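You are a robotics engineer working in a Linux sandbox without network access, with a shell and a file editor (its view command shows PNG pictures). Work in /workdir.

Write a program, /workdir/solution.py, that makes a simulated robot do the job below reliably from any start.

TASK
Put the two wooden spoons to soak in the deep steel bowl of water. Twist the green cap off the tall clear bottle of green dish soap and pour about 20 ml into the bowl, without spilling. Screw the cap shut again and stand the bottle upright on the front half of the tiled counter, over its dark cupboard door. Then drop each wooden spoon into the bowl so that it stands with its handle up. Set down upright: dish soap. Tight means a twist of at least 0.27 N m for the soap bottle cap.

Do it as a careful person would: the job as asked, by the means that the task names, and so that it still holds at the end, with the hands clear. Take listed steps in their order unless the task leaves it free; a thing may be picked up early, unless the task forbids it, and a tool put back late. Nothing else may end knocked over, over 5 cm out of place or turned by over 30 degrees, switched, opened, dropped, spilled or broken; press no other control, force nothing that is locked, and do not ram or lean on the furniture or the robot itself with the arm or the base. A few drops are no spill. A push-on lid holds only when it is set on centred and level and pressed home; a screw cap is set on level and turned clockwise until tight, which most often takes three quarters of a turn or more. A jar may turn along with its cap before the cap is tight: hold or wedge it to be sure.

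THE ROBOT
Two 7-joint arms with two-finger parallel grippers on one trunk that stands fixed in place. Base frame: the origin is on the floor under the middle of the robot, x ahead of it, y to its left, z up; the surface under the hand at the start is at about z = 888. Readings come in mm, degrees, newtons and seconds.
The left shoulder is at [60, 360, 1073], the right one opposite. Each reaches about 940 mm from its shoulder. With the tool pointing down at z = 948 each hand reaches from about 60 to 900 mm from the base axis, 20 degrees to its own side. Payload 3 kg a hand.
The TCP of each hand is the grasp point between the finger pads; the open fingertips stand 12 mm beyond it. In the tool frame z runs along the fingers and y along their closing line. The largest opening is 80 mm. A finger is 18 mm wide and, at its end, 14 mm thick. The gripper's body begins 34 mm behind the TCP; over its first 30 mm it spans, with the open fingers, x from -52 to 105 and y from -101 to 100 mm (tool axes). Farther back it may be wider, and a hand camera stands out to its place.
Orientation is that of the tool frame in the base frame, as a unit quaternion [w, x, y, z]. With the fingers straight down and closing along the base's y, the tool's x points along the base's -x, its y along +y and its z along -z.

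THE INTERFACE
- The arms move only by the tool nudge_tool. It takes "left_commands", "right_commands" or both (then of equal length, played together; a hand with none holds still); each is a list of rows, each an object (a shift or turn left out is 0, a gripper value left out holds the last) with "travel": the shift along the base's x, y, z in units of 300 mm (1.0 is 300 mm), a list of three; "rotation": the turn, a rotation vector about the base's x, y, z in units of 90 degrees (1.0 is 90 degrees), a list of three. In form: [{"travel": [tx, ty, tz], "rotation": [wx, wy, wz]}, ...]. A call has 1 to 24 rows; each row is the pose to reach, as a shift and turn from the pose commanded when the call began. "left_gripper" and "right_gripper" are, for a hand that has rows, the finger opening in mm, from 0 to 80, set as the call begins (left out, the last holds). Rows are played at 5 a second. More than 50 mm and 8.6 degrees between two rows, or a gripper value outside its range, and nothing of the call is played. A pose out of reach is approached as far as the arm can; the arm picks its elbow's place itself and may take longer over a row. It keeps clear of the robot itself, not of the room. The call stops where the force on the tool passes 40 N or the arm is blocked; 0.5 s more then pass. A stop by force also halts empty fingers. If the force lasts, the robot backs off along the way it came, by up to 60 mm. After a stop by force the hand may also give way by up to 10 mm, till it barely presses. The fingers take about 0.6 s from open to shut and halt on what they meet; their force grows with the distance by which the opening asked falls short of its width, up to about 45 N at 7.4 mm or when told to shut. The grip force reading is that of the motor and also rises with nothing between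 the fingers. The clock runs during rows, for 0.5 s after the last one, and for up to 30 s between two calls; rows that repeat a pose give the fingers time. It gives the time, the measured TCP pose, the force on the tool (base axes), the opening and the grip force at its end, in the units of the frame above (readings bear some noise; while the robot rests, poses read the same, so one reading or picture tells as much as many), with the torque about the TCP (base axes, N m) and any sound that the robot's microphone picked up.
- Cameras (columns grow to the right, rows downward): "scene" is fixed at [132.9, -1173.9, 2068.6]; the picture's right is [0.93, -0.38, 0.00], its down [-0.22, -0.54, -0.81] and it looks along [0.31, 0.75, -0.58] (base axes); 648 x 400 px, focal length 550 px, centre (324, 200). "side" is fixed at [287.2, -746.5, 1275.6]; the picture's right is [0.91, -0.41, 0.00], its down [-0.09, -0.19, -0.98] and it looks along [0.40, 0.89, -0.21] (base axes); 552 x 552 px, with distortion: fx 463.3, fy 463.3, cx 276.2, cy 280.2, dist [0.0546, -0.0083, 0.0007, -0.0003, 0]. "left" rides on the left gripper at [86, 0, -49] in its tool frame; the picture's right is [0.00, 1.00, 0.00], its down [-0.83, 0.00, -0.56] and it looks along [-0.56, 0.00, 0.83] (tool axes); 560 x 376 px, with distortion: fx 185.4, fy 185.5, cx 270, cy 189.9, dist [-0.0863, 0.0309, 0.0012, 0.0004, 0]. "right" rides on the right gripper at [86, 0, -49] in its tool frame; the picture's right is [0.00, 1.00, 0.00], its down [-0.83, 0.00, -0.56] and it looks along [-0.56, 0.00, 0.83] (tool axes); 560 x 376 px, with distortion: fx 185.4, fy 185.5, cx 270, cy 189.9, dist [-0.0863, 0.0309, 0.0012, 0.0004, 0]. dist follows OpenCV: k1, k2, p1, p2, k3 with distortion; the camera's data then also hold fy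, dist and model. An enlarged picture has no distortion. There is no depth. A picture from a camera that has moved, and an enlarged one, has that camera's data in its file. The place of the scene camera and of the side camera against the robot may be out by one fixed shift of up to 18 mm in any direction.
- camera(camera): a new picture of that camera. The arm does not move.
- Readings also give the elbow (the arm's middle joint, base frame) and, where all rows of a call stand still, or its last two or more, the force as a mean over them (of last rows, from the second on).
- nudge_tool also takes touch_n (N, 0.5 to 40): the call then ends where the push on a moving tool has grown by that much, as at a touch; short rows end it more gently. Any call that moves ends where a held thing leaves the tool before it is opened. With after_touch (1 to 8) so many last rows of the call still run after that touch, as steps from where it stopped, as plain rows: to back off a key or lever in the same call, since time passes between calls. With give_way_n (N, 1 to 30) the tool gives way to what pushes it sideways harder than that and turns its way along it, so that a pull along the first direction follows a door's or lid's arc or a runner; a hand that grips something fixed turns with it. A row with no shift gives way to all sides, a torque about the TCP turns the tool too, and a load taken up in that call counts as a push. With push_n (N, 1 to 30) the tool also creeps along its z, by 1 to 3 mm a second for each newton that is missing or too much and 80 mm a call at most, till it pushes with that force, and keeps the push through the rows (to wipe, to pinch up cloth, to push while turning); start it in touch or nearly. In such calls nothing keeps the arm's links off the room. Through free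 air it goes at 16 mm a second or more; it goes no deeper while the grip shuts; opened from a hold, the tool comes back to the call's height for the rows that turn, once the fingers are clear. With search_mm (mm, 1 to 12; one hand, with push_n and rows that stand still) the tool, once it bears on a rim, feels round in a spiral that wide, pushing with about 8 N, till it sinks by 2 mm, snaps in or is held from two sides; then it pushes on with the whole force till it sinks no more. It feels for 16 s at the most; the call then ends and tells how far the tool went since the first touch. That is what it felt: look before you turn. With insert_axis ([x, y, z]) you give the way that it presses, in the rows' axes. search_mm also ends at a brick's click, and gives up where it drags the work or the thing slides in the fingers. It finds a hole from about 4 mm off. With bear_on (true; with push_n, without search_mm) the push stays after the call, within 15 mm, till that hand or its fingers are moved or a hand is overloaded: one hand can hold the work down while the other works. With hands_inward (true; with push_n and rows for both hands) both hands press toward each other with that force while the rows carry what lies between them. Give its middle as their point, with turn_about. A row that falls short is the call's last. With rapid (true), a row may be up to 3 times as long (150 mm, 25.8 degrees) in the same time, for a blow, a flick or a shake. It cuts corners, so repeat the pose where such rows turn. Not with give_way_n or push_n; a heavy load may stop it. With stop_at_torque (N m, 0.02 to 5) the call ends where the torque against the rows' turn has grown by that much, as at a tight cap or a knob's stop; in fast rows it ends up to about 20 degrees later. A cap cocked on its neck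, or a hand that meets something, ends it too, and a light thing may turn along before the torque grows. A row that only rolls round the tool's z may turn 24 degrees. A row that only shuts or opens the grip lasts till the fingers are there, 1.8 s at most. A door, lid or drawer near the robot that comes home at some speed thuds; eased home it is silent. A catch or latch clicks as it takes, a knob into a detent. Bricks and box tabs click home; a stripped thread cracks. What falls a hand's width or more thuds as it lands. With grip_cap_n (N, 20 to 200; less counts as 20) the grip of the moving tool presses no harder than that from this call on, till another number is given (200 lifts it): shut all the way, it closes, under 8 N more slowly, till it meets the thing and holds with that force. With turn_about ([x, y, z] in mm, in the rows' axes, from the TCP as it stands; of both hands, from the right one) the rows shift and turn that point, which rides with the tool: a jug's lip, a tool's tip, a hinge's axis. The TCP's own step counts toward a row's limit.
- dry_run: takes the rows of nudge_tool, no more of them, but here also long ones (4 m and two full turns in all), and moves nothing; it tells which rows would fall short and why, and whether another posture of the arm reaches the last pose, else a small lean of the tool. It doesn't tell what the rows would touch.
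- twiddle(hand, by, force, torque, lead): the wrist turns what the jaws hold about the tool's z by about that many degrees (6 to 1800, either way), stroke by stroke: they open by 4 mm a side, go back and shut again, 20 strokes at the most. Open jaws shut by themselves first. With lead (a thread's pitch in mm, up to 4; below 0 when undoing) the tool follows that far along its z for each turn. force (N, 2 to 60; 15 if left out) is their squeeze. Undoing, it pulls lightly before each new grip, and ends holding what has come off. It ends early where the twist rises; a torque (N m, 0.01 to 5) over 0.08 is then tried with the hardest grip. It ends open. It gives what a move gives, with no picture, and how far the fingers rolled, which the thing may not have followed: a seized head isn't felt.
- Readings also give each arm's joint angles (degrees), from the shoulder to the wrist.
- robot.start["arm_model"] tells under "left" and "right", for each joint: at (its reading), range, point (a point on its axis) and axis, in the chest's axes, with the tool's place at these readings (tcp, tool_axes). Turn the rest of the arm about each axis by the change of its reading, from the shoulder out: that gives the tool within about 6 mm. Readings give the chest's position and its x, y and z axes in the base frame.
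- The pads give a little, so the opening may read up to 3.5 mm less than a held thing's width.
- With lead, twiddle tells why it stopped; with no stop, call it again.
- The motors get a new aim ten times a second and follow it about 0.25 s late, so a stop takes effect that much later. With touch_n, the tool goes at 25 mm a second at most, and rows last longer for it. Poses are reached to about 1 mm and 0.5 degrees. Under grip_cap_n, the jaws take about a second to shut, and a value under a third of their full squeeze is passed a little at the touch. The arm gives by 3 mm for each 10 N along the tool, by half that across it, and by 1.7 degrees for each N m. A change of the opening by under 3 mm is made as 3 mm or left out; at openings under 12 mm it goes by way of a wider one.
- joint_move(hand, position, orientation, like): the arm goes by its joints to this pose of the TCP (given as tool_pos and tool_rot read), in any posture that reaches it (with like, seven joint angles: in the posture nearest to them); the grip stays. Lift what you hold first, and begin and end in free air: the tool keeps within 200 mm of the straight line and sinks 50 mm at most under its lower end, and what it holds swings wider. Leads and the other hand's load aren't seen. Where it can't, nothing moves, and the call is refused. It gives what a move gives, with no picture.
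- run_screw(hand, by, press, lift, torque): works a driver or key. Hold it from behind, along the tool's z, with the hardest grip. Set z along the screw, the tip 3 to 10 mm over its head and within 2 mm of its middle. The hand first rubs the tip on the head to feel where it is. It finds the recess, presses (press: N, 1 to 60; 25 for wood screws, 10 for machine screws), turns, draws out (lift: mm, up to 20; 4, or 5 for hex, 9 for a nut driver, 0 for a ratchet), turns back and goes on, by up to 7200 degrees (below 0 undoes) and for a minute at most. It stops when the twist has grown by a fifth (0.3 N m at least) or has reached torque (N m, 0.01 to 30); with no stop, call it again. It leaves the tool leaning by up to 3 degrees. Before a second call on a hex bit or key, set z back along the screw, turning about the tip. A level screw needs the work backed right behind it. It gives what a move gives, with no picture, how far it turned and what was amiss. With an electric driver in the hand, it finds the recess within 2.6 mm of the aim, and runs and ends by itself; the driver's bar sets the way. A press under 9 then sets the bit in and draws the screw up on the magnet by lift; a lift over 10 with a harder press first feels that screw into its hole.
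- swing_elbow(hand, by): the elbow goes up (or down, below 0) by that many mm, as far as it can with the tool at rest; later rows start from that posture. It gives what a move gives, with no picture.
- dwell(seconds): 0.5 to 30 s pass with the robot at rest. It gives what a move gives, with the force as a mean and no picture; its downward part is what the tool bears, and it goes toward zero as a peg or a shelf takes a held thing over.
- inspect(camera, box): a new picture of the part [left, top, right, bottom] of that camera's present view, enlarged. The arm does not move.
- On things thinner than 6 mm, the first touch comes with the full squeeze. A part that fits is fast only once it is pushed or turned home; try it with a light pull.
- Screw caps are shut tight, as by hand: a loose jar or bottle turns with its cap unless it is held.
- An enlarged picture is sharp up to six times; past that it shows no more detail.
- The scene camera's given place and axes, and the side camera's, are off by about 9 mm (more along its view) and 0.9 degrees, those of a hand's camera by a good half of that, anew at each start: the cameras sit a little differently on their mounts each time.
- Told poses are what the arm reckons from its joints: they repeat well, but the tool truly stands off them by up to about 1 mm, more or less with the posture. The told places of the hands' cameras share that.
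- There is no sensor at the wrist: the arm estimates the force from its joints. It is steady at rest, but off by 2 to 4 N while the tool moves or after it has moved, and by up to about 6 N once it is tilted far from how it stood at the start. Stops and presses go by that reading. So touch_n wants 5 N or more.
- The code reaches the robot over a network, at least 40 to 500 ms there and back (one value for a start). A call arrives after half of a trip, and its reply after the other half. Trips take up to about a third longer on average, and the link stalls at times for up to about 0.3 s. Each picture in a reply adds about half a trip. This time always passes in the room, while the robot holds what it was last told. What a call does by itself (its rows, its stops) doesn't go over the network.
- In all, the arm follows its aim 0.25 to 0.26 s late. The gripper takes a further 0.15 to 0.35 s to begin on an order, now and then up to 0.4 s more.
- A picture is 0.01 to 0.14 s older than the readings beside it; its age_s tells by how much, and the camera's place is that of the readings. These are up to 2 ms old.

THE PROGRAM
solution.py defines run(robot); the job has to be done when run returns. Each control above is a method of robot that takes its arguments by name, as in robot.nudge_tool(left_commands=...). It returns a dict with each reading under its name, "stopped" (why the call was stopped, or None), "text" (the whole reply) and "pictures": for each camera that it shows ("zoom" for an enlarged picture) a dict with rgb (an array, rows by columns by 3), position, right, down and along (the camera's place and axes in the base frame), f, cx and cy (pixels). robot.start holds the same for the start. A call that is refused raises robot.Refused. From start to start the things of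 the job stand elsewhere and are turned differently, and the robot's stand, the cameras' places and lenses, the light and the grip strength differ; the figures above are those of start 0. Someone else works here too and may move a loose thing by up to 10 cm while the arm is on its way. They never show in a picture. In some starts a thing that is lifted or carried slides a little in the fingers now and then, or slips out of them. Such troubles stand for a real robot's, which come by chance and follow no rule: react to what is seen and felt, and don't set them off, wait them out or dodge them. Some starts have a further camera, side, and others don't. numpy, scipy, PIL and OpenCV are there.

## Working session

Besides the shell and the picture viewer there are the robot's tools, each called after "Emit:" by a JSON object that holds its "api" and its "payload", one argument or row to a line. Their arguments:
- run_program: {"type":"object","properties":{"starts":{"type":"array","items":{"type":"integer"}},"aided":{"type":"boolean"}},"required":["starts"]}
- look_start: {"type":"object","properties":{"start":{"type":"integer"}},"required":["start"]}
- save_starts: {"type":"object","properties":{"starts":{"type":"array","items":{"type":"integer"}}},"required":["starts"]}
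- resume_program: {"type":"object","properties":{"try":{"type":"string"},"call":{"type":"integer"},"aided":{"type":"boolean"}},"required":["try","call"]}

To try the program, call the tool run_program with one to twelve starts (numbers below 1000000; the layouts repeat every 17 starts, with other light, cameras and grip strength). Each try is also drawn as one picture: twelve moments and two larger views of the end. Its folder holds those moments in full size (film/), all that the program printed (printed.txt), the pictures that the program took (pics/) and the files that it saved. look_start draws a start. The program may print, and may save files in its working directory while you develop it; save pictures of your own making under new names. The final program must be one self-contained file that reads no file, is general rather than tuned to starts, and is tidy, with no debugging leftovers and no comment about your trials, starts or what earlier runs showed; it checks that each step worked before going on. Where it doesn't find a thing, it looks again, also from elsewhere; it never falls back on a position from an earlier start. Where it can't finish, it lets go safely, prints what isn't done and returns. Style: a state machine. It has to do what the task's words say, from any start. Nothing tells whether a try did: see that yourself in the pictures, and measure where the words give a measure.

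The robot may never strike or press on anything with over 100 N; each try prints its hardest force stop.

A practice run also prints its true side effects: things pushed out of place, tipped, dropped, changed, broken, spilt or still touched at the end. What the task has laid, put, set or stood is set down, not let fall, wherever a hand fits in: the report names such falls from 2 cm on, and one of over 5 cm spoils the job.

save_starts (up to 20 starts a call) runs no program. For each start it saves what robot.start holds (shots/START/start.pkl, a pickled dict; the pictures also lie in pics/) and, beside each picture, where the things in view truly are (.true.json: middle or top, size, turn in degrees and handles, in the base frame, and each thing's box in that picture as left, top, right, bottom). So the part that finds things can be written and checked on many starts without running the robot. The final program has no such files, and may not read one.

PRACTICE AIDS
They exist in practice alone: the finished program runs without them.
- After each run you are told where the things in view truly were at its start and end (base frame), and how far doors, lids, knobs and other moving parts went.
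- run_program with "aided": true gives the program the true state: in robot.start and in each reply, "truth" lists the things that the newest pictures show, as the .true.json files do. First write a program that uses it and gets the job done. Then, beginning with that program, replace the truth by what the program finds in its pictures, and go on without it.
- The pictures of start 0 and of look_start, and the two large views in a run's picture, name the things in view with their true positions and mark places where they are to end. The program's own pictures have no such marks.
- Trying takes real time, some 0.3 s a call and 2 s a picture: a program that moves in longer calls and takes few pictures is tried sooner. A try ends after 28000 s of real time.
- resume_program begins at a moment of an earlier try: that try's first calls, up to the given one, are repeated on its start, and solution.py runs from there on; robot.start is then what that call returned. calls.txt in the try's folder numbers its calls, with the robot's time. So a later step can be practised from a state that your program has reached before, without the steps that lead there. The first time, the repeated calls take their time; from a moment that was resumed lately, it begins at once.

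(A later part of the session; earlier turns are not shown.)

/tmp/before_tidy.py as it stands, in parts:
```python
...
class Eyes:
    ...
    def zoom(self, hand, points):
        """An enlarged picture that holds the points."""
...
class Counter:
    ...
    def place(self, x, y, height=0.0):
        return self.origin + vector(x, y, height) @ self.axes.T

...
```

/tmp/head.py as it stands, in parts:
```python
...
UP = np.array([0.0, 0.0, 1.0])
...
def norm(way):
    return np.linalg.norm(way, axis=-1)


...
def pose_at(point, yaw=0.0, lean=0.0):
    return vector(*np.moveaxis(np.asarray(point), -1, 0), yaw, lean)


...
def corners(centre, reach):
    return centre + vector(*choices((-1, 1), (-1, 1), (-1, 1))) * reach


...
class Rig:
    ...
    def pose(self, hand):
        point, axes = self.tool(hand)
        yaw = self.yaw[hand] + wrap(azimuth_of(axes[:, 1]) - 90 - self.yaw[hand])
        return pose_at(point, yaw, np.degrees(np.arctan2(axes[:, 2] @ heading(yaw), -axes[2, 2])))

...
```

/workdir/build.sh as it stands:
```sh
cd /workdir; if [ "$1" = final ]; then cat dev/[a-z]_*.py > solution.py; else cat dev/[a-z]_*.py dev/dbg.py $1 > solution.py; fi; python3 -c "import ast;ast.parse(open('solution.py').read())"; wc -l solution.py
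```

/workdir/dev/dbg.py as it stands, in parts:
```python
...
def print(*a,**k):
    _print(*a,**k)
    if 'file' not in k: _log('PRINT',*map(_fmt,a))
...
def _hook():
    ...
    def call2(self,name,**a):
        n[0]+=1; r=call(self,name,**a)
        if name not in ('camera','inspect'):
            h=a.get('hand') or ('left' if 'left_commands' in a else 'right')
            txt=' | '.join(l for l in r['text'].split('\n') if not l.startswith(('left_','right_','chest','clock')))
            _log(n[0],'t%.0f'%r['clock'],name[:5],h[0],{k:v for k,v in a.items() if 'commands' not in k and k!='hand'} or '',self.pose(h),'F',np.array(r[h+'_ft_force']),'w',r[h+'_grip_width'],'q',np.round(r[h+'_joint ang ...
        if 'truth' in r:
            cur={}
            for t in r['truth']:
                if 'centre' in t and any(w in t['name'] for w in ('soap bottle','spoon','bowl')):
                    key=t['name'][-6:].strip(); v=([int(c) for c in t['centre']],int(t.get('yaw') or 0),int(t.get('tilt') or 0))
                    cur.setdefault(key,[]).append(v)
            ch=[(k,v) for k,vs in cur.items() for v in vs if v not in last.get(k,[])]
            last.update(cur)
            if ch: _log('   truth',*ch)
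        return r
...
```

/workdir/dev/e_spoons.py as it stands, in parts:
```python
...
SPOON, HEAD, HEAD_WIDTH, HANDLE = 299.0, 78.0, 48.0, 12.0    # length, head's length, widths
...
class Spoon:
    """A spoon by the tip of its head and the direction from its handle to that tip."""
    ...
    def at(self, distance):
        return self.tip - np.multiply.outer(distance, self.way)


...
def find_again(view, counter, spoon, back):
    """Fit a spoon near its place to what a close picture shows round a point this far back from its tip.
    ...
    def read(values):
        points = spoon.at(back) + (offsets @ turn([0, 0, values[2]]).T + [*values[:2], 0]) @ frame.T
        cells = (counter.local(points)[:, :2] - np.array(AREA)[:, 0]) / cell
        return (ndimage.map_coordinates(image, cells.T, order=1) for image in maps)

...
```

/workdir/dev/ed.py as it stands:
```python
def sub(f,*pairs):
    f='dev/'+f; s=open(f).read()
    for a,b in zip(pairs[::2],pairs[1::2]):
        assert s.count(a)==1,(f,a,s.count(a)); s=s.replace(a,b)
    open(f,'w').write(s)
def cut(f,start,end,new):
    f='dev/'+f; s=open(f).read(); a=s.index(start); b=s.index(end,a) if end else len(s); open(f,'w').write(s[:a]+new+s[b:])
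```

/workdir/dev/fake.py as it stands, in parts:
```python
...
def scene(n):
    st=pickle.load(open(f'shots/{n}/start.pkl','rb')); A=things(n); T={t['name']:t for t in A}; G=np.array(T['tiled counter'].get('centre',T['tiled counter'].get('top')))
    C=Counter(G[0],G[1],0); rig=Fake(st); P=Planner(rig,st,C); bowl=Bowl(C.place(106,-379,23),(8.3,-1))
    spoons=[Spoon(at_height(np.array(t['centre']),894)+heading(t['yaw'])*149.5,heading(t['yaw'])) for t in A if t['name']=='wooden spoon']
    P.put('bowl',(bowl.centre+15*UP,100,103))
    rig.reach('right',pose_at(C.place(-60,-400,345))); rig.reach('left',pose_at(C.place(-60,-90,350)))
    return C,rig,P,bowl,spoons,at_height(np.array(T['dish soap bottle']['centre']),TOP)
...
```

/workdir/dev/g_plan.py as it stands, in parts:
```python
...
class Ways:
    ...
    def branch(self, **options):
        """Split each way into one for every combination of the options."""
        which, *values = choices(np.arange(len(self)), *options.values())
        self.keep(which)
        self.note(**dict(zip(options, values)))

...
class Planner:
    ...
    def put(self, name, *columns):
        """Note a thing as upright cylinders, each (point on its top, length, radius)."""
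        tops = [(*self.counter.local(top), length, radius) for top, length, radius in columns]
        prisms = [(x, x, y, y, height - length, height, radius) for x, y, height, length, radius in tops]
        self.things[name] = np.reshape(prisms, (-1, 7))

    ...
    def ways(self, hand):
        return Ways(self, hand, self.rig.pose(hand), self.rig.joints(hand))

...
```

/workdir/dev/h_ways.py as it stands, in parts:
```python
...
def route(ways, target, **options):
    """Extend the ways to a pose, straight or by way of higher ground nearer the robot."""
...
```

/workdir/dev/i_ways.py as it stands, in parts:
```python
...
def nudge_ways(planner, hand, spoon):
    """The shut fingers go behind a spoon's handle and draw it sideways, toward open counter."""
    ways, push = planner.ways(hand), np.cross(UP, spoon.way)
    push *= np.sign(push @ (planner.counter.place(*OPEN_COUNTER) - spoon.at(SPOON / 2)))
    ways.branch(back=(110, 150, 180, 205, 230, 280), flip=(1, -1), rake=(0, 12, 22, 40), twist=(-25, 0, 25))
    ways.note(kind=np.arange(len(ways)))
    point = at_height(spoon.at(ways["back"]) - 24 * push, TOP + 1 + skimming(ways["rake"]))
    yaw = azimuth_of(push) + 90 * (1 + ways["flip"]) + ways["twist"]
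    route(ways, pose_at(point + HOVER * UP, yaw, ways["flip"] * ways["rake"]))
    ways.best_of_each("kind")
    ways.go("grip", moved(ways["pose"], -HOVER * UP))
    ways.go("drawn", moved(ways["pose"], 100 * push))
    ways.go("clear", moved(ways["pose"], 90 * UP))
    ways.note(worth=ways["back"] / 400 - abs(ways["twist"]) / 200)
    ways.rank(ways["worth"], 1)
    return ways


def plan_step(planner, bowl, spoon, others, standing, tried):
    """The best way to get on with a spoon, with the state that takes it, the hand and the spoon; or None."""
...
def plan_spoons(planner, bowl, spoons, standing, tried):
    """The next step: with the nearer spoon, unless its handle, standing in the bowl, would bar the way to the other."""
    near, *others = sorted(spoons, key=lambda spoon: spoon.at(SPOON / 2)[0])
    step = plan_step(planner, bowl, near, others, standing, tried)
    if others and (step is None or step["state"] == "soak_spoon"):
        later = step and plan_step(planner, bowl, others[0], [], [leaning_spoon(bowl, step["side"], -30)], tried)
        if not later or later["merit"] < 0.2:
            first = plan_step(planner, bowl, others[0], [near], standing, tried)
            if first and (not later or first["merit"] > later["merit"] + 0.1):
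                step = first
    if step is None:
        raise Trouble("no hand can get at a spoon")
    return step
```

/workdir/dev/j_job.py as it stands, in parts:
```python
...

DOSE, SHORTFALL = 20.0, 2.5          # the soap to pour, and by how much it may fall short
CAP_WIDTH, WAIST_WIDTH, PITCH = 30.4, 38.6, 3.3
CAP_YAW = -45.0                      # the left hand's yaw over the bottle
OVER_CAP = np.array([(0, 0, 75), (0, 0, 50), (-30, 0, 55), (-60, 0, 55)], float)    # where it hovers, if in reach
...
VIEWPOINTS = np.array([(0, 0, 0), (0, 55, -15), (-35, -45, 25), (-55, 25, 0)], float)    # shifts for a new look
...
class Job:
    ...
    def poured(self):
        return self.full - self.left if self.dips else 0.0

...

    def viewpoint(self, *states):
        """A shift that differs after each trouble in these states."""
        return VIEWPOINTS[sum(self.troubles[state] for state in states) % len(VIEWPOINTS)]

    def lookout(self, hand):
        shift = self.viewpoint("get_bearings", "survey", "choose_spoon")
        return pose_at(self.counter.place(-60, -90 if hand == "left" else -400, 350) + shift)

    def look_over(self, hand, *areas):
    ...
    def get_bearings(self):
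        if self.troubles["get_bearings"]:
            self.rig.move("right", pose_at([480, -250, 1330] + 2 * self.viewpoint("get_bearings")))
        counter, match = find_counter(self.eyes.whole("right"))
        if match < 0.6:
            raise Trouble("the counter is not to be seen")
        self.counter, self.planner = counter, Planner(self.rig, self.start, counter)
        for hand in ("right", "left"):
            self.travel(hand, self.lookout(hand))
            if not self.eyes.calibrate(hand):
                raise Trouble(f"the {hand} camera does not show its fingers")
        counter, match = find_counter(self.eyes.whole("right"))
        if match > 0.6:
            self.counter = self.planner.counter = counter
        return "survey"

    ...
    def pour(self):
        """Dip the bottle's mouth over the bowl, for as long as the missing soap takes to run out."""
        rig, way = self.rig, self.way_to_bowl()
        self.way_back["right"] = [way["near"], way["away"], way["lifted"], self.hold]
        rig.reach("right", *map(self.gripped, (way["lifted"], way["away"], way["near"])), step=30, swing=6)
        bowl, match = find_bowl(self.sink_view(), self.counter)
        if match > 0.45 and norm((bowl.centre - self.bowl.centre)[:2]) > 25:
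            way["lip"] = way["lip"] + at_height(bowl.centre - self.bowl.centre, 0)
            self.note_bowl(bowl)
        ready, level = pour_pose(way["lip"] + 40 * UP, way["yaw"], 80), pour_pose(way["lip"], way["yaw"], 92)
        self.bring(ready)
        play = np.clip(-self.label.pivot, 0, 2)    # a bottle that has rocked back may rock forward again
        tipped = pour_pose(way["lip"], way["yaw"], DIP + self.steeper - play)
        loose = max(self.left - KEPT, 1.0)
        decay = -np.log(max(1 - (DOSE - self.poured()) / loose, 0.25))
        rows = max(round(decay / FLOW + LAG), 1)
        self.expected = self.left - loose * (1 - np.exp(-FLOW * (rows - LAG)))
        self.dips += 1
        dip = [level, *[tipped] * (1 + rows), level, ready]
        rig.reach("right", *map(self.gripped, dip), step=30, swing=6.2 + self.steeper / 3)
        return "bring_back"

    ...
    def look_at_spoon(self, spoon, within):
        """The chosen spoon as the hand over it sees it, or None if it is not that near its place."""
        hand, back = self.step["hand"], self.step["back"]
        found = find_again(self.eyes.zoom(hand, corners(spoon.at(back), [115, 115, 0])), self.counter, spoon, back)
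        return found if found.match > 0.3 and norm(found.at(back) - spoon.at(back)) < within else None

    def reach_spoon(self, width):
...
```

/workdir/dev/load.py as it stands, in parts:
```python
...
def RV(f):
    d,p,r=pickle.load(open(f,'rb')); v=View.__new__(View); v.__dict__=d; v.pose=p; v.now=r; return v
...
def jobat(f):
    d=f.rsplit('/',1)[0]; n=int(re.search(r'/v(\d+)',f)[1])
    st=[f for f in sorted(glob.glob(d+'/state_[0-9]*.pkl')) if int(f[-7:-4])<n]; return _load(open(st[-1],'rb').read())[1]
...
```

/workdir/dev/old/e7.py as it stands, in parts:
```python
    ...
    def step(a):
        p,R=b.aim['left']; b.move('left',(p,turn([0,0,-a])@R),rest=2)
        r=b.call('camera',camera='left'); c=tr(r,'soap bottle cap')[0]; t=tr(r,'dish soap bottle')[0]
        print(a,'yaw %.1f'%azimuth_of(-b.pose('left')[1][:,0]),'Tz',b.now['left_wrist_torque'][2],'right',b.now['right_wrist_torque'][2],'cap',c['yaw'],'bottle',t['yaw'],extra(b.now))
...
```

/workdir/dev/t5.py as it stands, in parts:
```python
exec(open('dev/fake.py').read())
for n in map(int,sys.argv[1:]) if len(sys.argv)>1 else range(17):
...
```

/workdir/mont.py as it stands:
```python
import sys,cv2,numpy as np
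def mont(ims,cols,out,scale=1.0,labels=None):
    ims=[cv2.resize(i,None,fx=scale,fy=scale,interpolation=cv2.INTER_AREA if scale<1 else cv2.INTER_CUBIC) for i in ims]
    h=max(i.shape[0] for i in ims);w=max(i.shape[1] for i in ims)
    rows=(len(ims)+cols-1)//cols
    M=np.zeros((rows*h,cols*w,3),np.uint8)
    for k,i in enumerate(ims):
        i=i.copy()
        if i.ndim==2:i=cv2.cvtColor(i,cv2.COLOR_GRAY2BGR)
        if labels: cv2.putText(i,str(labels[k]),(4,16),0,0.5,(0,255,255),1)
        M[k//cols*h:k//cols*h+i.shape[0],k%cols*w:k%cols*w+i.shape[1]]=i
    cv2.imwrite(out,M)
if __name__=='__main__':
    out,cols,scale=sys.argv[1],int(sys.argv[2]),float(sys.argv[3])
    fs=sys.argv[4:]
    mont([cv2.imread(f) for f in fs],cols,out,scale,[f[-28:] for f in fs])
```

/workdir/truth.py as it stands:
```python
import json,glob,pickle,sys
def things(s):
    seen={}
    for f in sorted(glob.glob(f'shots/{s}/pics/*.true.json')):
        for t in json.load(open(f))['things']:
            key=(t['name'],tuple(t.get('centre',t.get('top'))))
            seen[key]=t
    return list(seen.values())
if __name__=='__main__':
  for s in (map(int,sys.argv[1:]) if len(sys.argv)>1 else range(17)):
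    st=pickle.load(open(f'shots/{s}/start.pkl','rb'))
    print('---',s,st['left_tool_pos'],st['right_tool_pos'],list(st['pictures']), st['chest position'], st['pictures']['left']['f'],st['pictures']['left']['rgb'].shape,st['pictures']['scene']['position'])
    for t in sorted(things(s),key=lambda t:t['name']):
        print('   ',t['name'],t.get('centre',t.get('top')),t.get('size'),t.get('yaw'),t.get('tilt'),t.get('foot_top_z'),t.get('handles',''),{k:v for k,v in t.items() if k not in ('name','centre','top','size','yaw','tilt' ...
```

View /workdir/v/st.png

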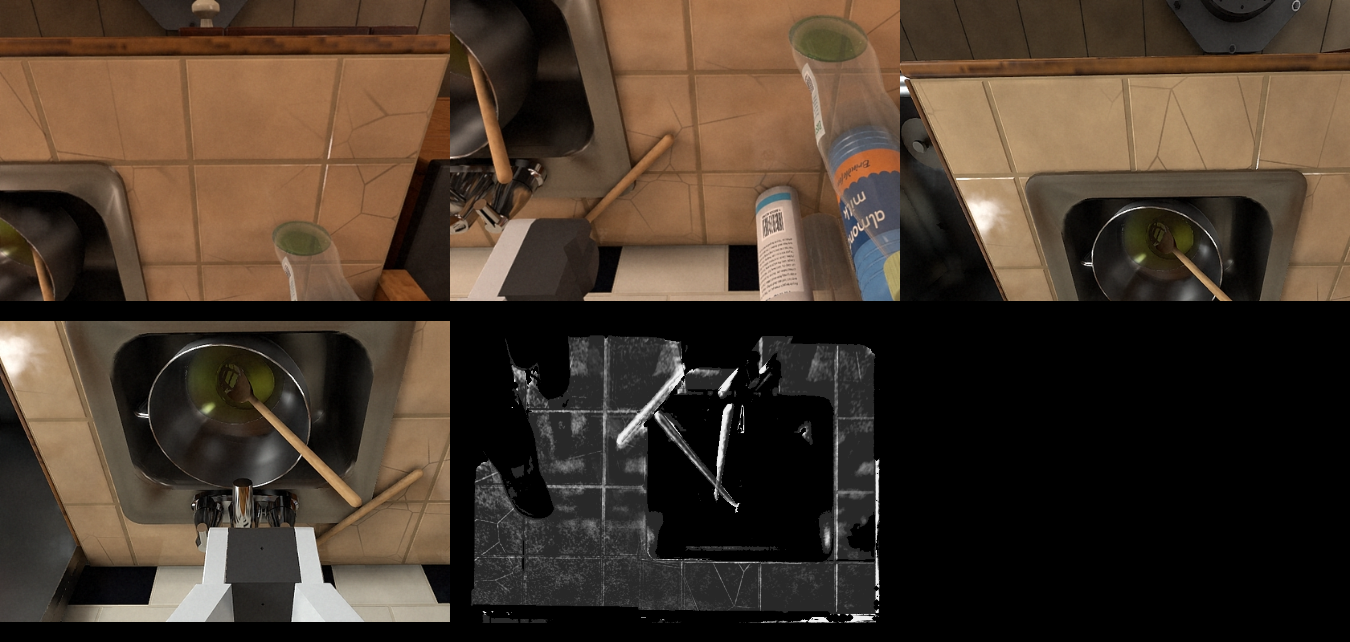

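```bash
cd /workdir && cat > /tmp/p15.py <<'E'
exec(open('dev/load.py').read())
out=[]
for f in sorted(glob.glob('runs/034*/v*look_at_spoon.pkl')+glob.glob('runs/046*/v*look_at_spoon.pkl')):
    v=RV(f)
    if v.pose[2]<980: continue
    job=jobat(f); s,back=job.step['spoon'],job.step['back']
    a=find_again(v,job.counter,s,back); b=find_again(v,job.counter,Spoon(s.at(SPOON),-s.way),SPOON-back)
    out.append('%s/%s b%d m%.2f: %.2f %.2f'%(f.split('start')[1].split('/')[0],f.split('/v')[1][:3],back,s.match,a.match,b.match))
for i in range(0,len(out),3): print(' | '.join(out[i:i+3]))
E
python3 /tmp/p15.py
```

```text
1024/129 b230 m0.78: 0.69 0.39 | 1024/150 b230 m0.79: 0.69 0.38 | 1024/174 b270 m0.81: 0.87 0.40
1024/199 b230 m0.83: 0.65 0.31 | 1024/203 b230 m0.83: 0.01 0.00 | 1024/221 b180 m0.76: 0.64 0.29
1024/245 b205 m0.82: 0.80 0.44 | 1031/121 b250 m0.81: 0.76 0.38 | 1031/148 b100 m0.76: 0.69 0.51
1031/173 b230 m0.76: 0.84 0.46 | 1032/125 b100 m0.77: 0.72 0.32 | 1032/148 b270 m0.80: 0.83 0.39
1032/175 b270 m0.72: 0.69 0.30 | 1032/199 b270 m0.70: 0.85 0.40 | 1033/152 b100 m0.77: 0.79 0.44
1033/176 b230 m0.87: 0.77 0.43 | 1033/205 b100 m0.82: 0.48 0.54 | 1033/229 b250 m0.77: 0.82 0.44
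1034/142 b270 m0.70: 0.67 0.32 | 1034/169 b270 m0.80: 0.79 0.40 | 1034/193 b100 m0.78: 0.85 0.59
1034/217 b230 m0.71: 0.85 0.46 | 1035/120 b250 m0.78: 0.75 0.41 | 1035/139 b270 m0.80: 0.79 0.39
1035/166 b180 m0.81: 0.64 0.39 | 1035/190 b205 m0.82: 0.74 0.41 | 1036/124 b270 m0.81: 0.86 0.45
1036/150 b100 m0.79: 0.82 0.55 | 1036/173 b270 m0.78: 0.79 0.39 | 2040/155 b270 m0.78: 0.86 0.41
2040/183 b270 m0.73: 0.58 0.36 | 2040/208 b270 m0.81: 0.80 0.39 | 2041/134 b250 m0.85: 0.83 0.43
2041/138 b250 m0.85: 0.83 0.37 | 2041/154 b250 m0.78: 0.86 0.53 | 2041/182 b100 m0.79: 0.85 0.57
2041/204 b100 m0.78: 0.81 0.56 | 2041/230 b270 m0.74: 0.83 0.39 | 2042/120 b270 m0.75: 0.83 0.41
2042/145 b100 m0.75: 0.69 0.46 | 2042/169 b230 m0.73: 0.85 0.47 | 2043/120 b270 m0.65: 0.76 0.31
2045/120 b205 m0.85: 0.81 0.45 | 2045/147 b180 m0.75: 0.68 0.31 | 2045/171 b205 m0.78: 0.78 0.42
31014/150 b270 m0.71: 0.60 0.29 | 31014/190 b205 m0.42: 0.71 0.47 | 31014/211 b100 m0.35: 0.35 0.62
31014/215 b100 m0.35: 0.36 0.64 | 31014/241 b205 m0.75: 0.85 0.46 | 31014/245 b205 m0.75: 0.86 0.46
31015/127 b250 m0.84: 0.80 0.54 | 31015/154 b100 m0.69: 0.56 0.49 | 31015/179 b270 m0.79: 0.80 0.39
52005/123 b270 m0.72: 0.81 0.41 | 52005/148 b100 m0.77: 0.70 0.46 | 52005/172 b230 m0.73: 0.82 0.46
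52009/138 b270 m0.74: 0.84 0.39 | 52009/203 b205 m0.56: 0.71 0.50 | 52009/224 b250 m0.47: 0.67 0.25
52009/241 b205 m0.58: 0.72 0.38
```

```bash
cd /workdir && python3 - <<'E'
exec(open('dev/ed.py').read())
sub('j_job.py','''DOSE, SHORTFALL = 20.0, 2.5          # the soap to pour, and by how much it may fall short
''','''DOSE, SHORTFALL = 20.0, 2.5          # the soap to pour, and by how much it may fall short
PORTION = 15.0                       # the most in one dip: if the bottle slips in the fingers then, more runs out
''','''max(1 - (DOSE - self.poured()) / loose, 0.25)''','''max(1 - min(DOSE - self.poured(), PORTION) / loose, 0.25)''',
'''    def viewpoint(self, *states):
        """A shift that differs after each trouble in these states."""
        return VIEWPOINTS[sum(self.troubles[state] for state in states) % len(VIEWPOINTS)]

    def lookout(self, hand):
        shift = self.viewpoint("get_bearings", "survey", "choose_spoon")
        return pose_at(self.counter.place(-60, -90 if hand == "left" else -400, 350) + shift)
''','''    def viewpoint(self):
        """A shift that differs after each trouble."""
        return VIEWPOINTS[sum(self.troubles.values()) % len(VIEWPOINTS)]

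    def lookout(self, hand):
        """Over the counter's front, and leaning so that the fingers don't hide its back."""
        return pose_at(self.counter.place(-60, -90 if hand == "left" else -400, 355) + self.viewpoint(), lean=8)
''','''2 * self.viewpoint("get_bearings")''','''2 * self.viewpoint()''',
'''        """The chosen spoon as the hand over it sees it, or None if it is not that near its place."""
        hand, back = self.step["hand"], self.step["back"]
        found = find_again(self.eyes.zoom(hand, corners(spoon.at(back), [115, 115, 0])), self.counter, spoon, back)
        return found if found.match > 0.3 and norm(found.at(back) - spoon.at(back)) < within else None
''','''        """The chosen spoon as the hand over it sees it; None if it is not that near its place, or lies reversed."""
        back = self.step["back"]
        view = self.eyes.zoom(self.step["hand"], corners(spoon.at(back), [115, 115, 0]))
        found = find_again(view, self.counter, spoon, back)
        least = max(0.3, find_again(view, self.counter, Spoon(spoon.at(SPOON), -spoon.way), SPOON - back).match - 0.15)
        return found if found.match > least and norm(found.at(back) - spoon.at(back)) < within else None
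''')
sub('i_ways.py','''    ways.branch(back=(110, 150, 180, 205, 230, 280), flip=(1, -1), rake=(0, 12, 22, 40), twist=(-25, 0, 25))
''','''    ways.branch(back=(110, 150, 180, 205, 230, 255, 280), flip=(1, -1), rake=(0, 12, 22, 40, 50),
                twist=(-40, -25, -12, 0, 12, 25))
''','''        if not later or later["merit"] < 0.2:
            first = plan_step(planner, bowl, others[0], [near], standing, tried)
            if first and (not later or first["merit"] > later["merit"] + 0.1):
                step = first
''','''        prospect = later["merit"] if later and later["state"] != "nudge_spoon" else -1
        if prospect < 0.2:
            first = plan_step(planner, bowl, others[0], [near], standing, tried)
            if first and first["merit"] > prospect + 0.1:
                step = first
''')
sub('dbg.py',"name[:5],h[0],","name[:5],h[0]+str(len(a.get(h+'_commands',''))),")
E
sed -i 's/pose_at(C.place(-60,-400,345))/pose_at(C.place(-60,-400,355),0,8)/; s/pose_at(C.place(-60,-90,350))/pose_at(C.place(-60,-90,355),0,8)/' dev/fake.py
cat > /tmp/p16.py <<'E'
exec(open('dev/fake.py').read())
for n in range(17):
    C,rig,P,bowl,spoons,B=scene(n); st=pickle.load(open(f'shots/{n}/start.pkl','rb')); P.put("bottle", (B + 215 * UP, 215, 40), (B + 280 * UP, 70, 22)); out=[]
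    for h in ('right','left'):
        for sh in VIEWPOINTS:
            w=P.ways(h); route(w,pose_at(C.place(-60,-90 if h=='left' else -400,355)+sh,lean=8)); out.append('%.2f'%w['merit'][0] if len(w) else 'none')
    print(n,out)
E
python3 /tmp/p16.py; python3 dev/t5.py 6 2>&1 | cut -c1-150
```

```text
0 ['1.00', '1.00', '1.00', '1.00', '1.00', '1.00', '1.00', '1.00']
1 ['1.00', '1.00', '1.00', '1.00', '1.00', '1.00', '1.00', '1.00']
2 ['1.00', '1.00', '1.00', '1.00', '1.00', '1.00', '1.00', '1.00']
3 ['1.00', '1.00', '1.00', '1.00', '1.00', '1.00', '1.00', '1.00']
4 ['1.00', '1.00', '1.00', '1.00', '1.00', '1.00', '1.00', '1.00']
5 ['1.00', '1.00', '1.00', '1.00', '1.00', '1.00', '1.00', '1.00']
6 ['1.00', '1.00', '1.00', '1.00', '1.00', '1.00', '1.00', '1.00']
7 ['1.00', '1.00', '1.00', '1.00', '1.00', '1.00', '1.00', '1.00']
8 ['1.00', '1.00', '1.00', '1.00', '1.00', '1.00', '1.00', '1.00']
9 ['1.00', '1.00', '1.00', '1.00', '1.00', '1.00', '1.00', '1.00']
10 ['1.00', '1.00', '1.00', '1.00', '1.00', '1.00', '1.00', '1.00']
11 ['1.00', '1.00', '1.00', '1.00', '1.00', '1.00', '1.00', '1.00']
12 ['1.00', '1.00', '1.00', '1.00', '1.00', '1.00', '1.00', '1.00']
13 ['1.00', '1.00', '1.00', '1.00', '1.00', '1.00', '1.00', '1.00']
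14 ['1.00', '1.00', '1.00', '1.00', '1.00', '1.00', '1.00', '1.00']
15 ['1.00', '1.00', '1.00', '1.00', '1.00', '1.00', '1.00', '1.00']
16 ['1.00', '1.00', '1.00', '1.00', '1.00', '1.00', '1.00', '1.00']
L6 G[430. 150.] foot[70. 50.]
   nudge r [ 353. -195.] -77 m0.22 d205 f1 r22
   soak_ r [ -65. -356.] -79 m0.95 d270 f1 r12 s105 g20
   soak_ r [ 309. -218.] -48 m0.56 d205 f-1 r0 s60 g20  32s
```

```bash
cd /workdir && sh build.sh; df -h /workdir | tail -1
```

```text
1832 solution.py
/dev/vda        252G  7.2G   75G   9% /
```

Emit:
{"api": "run_program", "payload": {
  "starts": [31014,52009,1024,1031,1032,1033,1034,1036],
  "aided": true
}}

```text
start 31014: the program ran to its end; ended at 492 s after 248 calls; force stops 1, the hardest at 40 N; side effects: none; picture: runs/047_start31014/film.png
truly, at the start (base frame, mm): dish soap bottle middle [430.0, 162.0, 1019.0], turned 61.0 degrees; mixer bowl middle [538.0, -238.0, 835.0], turned -90.0 degrees; tiled counter top [430.0, 150.0, 888.0], turned -90.0 degrees; wooden spoon middle [365.0, -206.0, 896.0], turned -79.0 degrees; wooden spoon middle [783.0, -45.0, 896.0], turned -77.0 degrees; soap bottle cap middle [430.0, 162.0, 1148.0], turned 61.0 degrees; bottle cap middle [652.0, 268.0, 1118.0], turned -90.0 degrees; hand soap pump middle [804.0, 223.0, 1157.0], slid to -0.0 (shut 0.0, open 13.0); almond milk bottle middle [652.0, 268.0, 1000.0], turned -90.0 degrees; hand sink cold tap middle [679.0, -264.0, 947.0], turned to 0.0 degrees (shut 0.0, open 90.0); hand sink hot tap middle [679.0, -160.0, 947.0], turned to 0.0 degrees (shut 0.0, open 90.0)
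truly, at the end (base frame, mm): dish soap bottle middle [489.0, 200.0, 1019.0], turned 78.0 degrees; mixer bowl middle [535.0, -238.0, 835.0], turned -87.0 degrees; tiled counter top [430.0, 150.0, 888.0], turned -90.0 degrees; wooden spoon middle [502.0, -174.0, 885.0], turned -59.0 degrees; wooden spoon middle [576.0, -182.0, 896.0], turned -121.0 degrees; microwave timer dial middle [471.0, 606.0, 1397.0], turned to 0.0 degrees (shut 0.0, open 300.0); soap bottle cap middle [489.0, 200.0, 1148.0], turned 159.0 degrees; microwave power dial middle [471.0, 606.0, 1494.0], turned to 180.0 degrees (shut 0.0, open 180.0); bottle cap middle [652.0, 268.0, 1118.0], turned -90.0 degrees
truly, parts that move: hand soap pump slides from 0 (shut) to 13 (open) mm: -0 at the start, -0 to -0 on the way, -0 at the end; hand sink cold tap turns from 0 (shut) to 90 (open) degrees: 0 at the start, 0 to 0 on the way, 0 at the end; hand sink hot tap turns from 0 (shut) to 90 (open) degrees: 0 at the start, 0 to 0 on the way, 0 at the end; microwave timer dial turns from 0 (shut) to 300 (open) degrees: 0 at the start, 0 to 0 on the way, 0 at the end; microwave power dial turns from 0 (shut) to 180 (open) degrees: 180 at the start, 180 to 180 on the way, 180 at the end
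soak spoon: the right hand did not arrive (stopped in row 5 (right hand): the held thing left the tool; the commanded pose is now the measured one)
Done, with 20 ml of soap.

start 52009: the program ran to its end; ended at 458 s after 225 calls; force stops 0; side effects: none; picture: runs/047_start52009/film.png
truly, at the start (base frame, mm): dish soap bottle middle [430.0, 162.0, 1019.0], turned 61.0 degrees; mixer bowl middle [538.0, -237.0, 835.0], turned -90.0 degrees; tiled counter top [430.0, 150.0, 888.0], turned -90.0 degrees; wooden spoon middle [365.0, -206.0, 896.0], turned -79.0 degrees; wooden spoon middle [783.0, -45.0, 896.0], turned -77.0 degrees; soap bottle cap middle [430.0, 162.0, 1148.0], turned 62.0 degrees; bottle cap middle [652.0, 268.0, 1118.0], turned -90.0 degrees; hand soap pump middle [804.0, 223.0, 1157.0], slid to -0.0 (shut 0.0, open 13.0); almond milk bottle middle [652.0, 268.0, 1000.0], turned -90.0 degrees; hand gel bottle middle [739.0, 164.0, 980.0], turned -50.0 degrees; hand soap bottle middle [805.0, 228.0, 1008.0], turned 170.0 degrees
truly, at the end (base frame, mm): dish soap bottle middle [496.0, 204.0, 1019.0], turned 77.0 degrees; mixer bowl middle [535.0, -238.0, 835.0], turned -88.0 degrees; tiled counter top [430.0, 150.0, 888.0], turned -90.0 degrees; wooden spoon middle [525.0, -167.0, 887.0], turned -83.0 degrees; wooden spoon middle [571.0, -189.0, 893.0], turned -138.0 degrees; microwave timer dial middle [470.0, 606.0, 1397.0], turned to 0.0 degrees (shut 0.0, open 300.0); soap bottle cap middle [496.0, 204.0, 1148.0], turned 156.0 degrees; bottle cap middle [652.0, 268.0, 1118.0], turned -90.0 degrees
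truly, parts that move: hand soap pump slides from 0 (shut) to 13 (open) mm: -0 at the start, -0 to -0 on the way, -0 at the end; hand sink cold tap turns from 0 (shut) to 90 (open) degrees: 0 at the start, 0 to 0 on the way, 0 at the end; hand sink hot tap turns from 0 (shut) to 90 (open) degrees: 0 at the start, 0 to 0 on the way, -0 at the end; microwave timer dial turns from 0 (shut) to 300 (open) degrees: 0 at the start, 0 to 0 on the way, 0 at the end
Done, with 19 ml of soap.

start 1024: the program ran to its end; ended at 530 s after 237 calls; force stops 0; side effects: none; picture: runs/047_start1024/film.png
truly, at the start (base frame, mm): dish soap bottle middle [746.0, 265.0, 1019.0], turned -15.0 degrees; mixer bowl middle [838.0, -137.0, 835.0], turned -90.0 degrees; tiled counter top [730.0, 250.0, 888.0], turned -90.0 degrees; wooden spoon middle [667.0, 11.0, 896.0], turned -87.0 degrees; wooden spoon middle [919.0, 122.0, 896.0], turned -5.0 degrees; soap bottle cap middle [746.0, 265.0, 1148.0], turned -15.0 degrees
truly, at the end (base frame, mm): dish soap bottle middle [661.0, 321.0, 1019.0], turned 73.0 degrees; mixer bowl middle [835.0, -138.0, 835.0], turned -87.0 degrees; tiled counter top [730.0, 250.0, 888.0], turned -90.0 degrees; wooden spoon middle [860.0, -72.0, 893.0], turned -120.0 degrees; wooden spoon middle [882.0, -95.0, 890.0], turned -141.0 degrees; soap bottle cap middle [661.0, 321.0, 1148.0], turned 123.0 degrees
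truly, parts that move: hand sink cold tap turns from 0 (shut) to 90 (open) degrees: 0 at the start, 0 to 0 on the way, 0 at the end; hand sink hot tap turns from 0 (shut) to 90 (open) degrees: 0 at the start, 0 to 0 on the way, -0 at the end; hand soap pump slides from 0 (shut) to 13 (open) mm: -0 at the start, -0 to -0 on the way, -0 at the end; microwave timer dial turns from 0 (shut) to 300 (open) degrees: 0 at the start, 0 to 0 on the way, 0 at the end
Done, with 18 ml of soap.

start 1031: the program ran to its end; ended at 442 s after 208 calls; force stops 0; side effects: none; picture: runs/047_start1031/film.png
truly, at the start (base frame, mm): dish soap bottle middle [735.0, 234.0, 1019.0], turned 57.0 degrees; mixer bowl middle [838.0, -188.0, 835.0], turned -90.0 degrees; tiled counter top [730.0, 200.0, 888.0], turned -90.0 degrees; wooden spoon middle [599.0, -60.0, 896.0], turned 97.0 degrees; wooden spoon middle [908.0, 73.0, 896.0], turned 179.0 degrees; soap bottle cap middle [735.0, 234.0, 1148.0], turned 57.0 degrees
truly, at the end (base frame, mm): dish soap bottle middle [666.0, 288.0, 1019.0], turned 91.0 degrees; mixer bowl middle [835.0, -188.0, 835.0], turned -87.0 degrees; tiled counter top [730.0, 200.0, 888.0], turned -90.0 degrees; wooden spoon middle [871.0, -133.0, 888.0], turned -135.0 degrees; wooden spoon middle [808.0, -117.0, 894.0], turned -80.0 degrees; soap bottle cap middle [666.0, 288.0, 1148.0], turned 130.0 degrees
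truly, parts that move: hand sink cold tap turns from 0 (shut) to 90 (open) degrees: 0 at the start, 0 to 0 on the way, 0 at the end; hand sink hot tap turns from 0 (shut) to 90 (open) degrees: 0 at the start, 0 to 0 on the way, 0 at the end; hand soap pump slides from 0 (shut) to 13 (open) mm: -0 at the start, -0 to -0 on the way, -0 at the end
Done, with 19 ml of soap.

start 1032: the program ran to its end; ended at 490 s after 237 calls; force stops 0; side effects: none; picture: runs/047_start1032/film.png
truly, at the start (base frame, mm): dish soap bottle middle [713.0, 252.0, 1019.0], turned -54.0 degrees; mixer bowl middle [788.0, -137.0, 835.0], turned -90.0 degrees; tiled counter top [680.0, 250.0, 888.0], turned -90.0 degrees; wooden spoon middle [551.0, 48.0, 896.0], turned 84.0 degrees; wooden spoon middle [910.0, 110.0, 896.0], turned -17.0 degrees; soap bottle cap middle [713.0, 252.0, 1148.0], turned -54.0 degrees; bottle cap middle [885.0, 351.0, 1118.0], turned -90.0 degrees
truly, at the end (base frame, mm): dish soap bottle middle [673.0, 305.0, 1019.0], turned 78.0 degrees; mixer bowl middle [785.0, -138.0, 835.0], turned -87.0 degrees; tiled counter top [680.0, 250.0, 888.0], turned -90.0 degrees; wooden spoon middle [821.0, -83.0, 888.0], turned -135.0 degrees; wooden spoon middle [755.0, -66.0, 894.0], turned -78.0 degrees; soap bottle cap middle [673.0, 305.0, 1148.0], turned 127.0 degrees
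truly, parts that move: hand sink cold tap turns from 0 (shut) to 90 (open) degrees: 0 at the start, 0 to 0 on the way, 0 at the end; hand sink hot tap turns from 0 (shut) to 90 (open) degrees: 0 at the start, 0 to 0 on the way, 0 at the end; hand soap pump slides from 0 (shut) to 13 (open) mm: -0 at the start, -0 to -0 on the way, -0 at the end
Done, with 20 ml of soap.

start 1033: the program ran to its end; ended at 554 s after 242 calls; force stops 0; side effects: none; picture: runs/047_start1033/film.png
truly, at the start (base frame, mm): dish soap bottle middle [577.0, 227.0, 1019.0], turned 41.0 degrees; mixer bowl middle [738.0, -188.0, 835.0], turned -90.0 degrees; tiled counter top [630.0, 200.0, 888.0], turned -90.0 degrees; wooden spoon middle [527.0, -150.0, 896.0], turned 108.0 degrees; wooden spoon middle [778.0, 126.0, 896.0], turned -129.0 degrees; soap bottle cap middle [577.0, 227.0, 1148.0], turned 41.0 degrees; bottle cap middle [856.0, 318.0, 1118.0], turned -90.0 degrees; microwave timer dial middle [671.0, 656.0, 1397.0], turned to 0.0 degrees (shut 0.0, open 300.0)
truly, at the end (base frame, mm): dish soap bottle middle [668.0, 249.0, 1019.0], turned 78.0 degrees; mixer bowl middle [746.0, -188.0, 835.0], turned -88.0 degrees; tiled counter top [630.0, 200.0, 888.0], turned -90.0 degrees; wooden spoon middle [793.0, -137.0, 882.0], turned -144.0 degrees; wooden spoon middle [709.0, -125.0, 899.0], turned -76.0 degrees; soap bottle cap middle [668.0, 249.0, 1148.0], turned 117.0 degrees; microwave timer dial middle [671.0, 656.0, 1397.0], turned to 0.0 degrees (shut 0.0, open 300.0)
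truly, parts that move: microwave timer dial turns from 0 (shut) to 300 (open) degrees: 0 at the start, 0 to 0 on the way, 0 at the end; hand sink cold tap turns from 0 (shut) to 90 (open) degrees: 0 at the start, 0 to 0 on the way, 0 at the end; hand sink hot tap turns from 0 (shut) to 90 (open) degrees: 0 at the start, 0 to 0 on the way, 0 at the end; hand soap pump slides from 0 (shut) to 13 (open) mm: -0 at the start, -0 to -0 on the way, -0 at the end
Done, with 19 ml of soap.

start 1034: the program ran to its end; ended at 459 s after 231 calls; force stops 0; side effects: none; picture: runs/047_start1034/film.png
truly, at the start (base frame, mm): dish soap bottle middle [733.0, 171.0, 1019.0], turned -101.0 degrees; mixer bowl middle [838.0, -237.0, 835.0], turned -90.0 degrees; tiled counter top [730.0, 150.0, 888.0], turned -90.0 degrees; wooden spoon middle [633.0, -269.0, 896.0], turned -73.0 degrees; wooden spoon middle [912.0, 39.0, 896.0], turned 14.0 degrees; soap bottle cap middle [733.0, 171.0, 1148.0], turned -101.0 degrees; bottle cap middle [920.0, 268.0, 1118.0], turned -90.0 degrees
truly, at the end (base frame, mm): dish soap bottle middle [691.0, 243.0, 1019.0], turned 89.0 degrees; mixer bowl middle [846.0, -238.0, 835.0], turned -88.0 degrees; tiled counter top [730.0, 150.0, 888.0], turned -90.0 degrees; wooden spoon middle [877.0, -171.0, 887.0], turned -117.0 degrees; wooden spoon middle [860.0, -168.0, 891.0], turned -111.0 degrees; soap bottle cap middle [691.0, 243.0, 1148.0], turned 127.0 degrees
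truly, parts that move: hand sink cold tap turns from 0 (shut) to 90 (open) degrees: 0 at the start, 0 to 0 on the way, 0 at the end; hand sink hot tap turns from 0 (shut) to 90 (open) degrees: 0 at the start, 0 to 0 on the way, 0 at the end; hand soap pump slides from 0 (shut) to 13 (open) mm: -0 at the start, -0 to -0 on the way, -0 at the end
Done, with 24 ml of soap.

start 1036: the program ran to its end; ended at 459 s after 243 calls; force stops 0; side effects: none; picture: runs/047_start1036/film.png
truly, at the start (base frame, mm): dish soap bottle middle [595.0, 233.0, 1019.0], turned -15.0 degrees; mixer bowl middle [738.0, -188.0, 835.0], turned -90.0 degrees; tiled counter top [630.0, 200.0, 888.0], turned -90.0 degrees; wooden spoon middle [547.0, -33.0, 896.0], turned -111.0 degrees; wooden spoon middle [717.0, 181.0, 896.0], turned 97.0 degrees; soap bottle cap middle [595.0, 233.0, 1148.0], turned -15.0 degrees
truly, at the end (base frame, mm): dish soap bottle middle [600.0, 294.0, 1019.0], turned 72.0 degrees; mixer bowl middle [735.0, -188.0, 835.0], turned -87.0 degrees; tiled counter top [630.0, 200.0, 888.0], turned -90.0 degrees; wooden spoon middle [755.0, -123.0, 890.0], turned -118.0 degrees; wooden spoon middle [673.0, -134.0, 892.0], turned -50.0 degrees; soap bottle cap middle [600.0, 294.0, 1148.0], turned 111.0 degrees; microwave timer dial middle [671.0, 656.0, 1397.0], turned to 0.0 degrees (shut 0.0, open 300.0)
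truly, parts that move: hand sink cold tap turns from 0 (shut) to 90 (open) degrees: 0 at the start, 0 to 0 on the way, 0 at the end; hand sink hot tap turns from 0 (shut) to 90 (open) degrees: 0 at the start, 0 to 0 on the way, 0 at the end; hand soap pump slides from 0 (shut) to 13 (open) mm: -0 at the start, -0 to -0 on the way, -0 at the end; microwave timer dial turns from 0 (shut) to 300 (open) degrees: 0 at the start, 0 to 0 on the way, 0 at the end
soak spoon: the spoon is no longer where it lay
Done, with 19 ml of soap.
```

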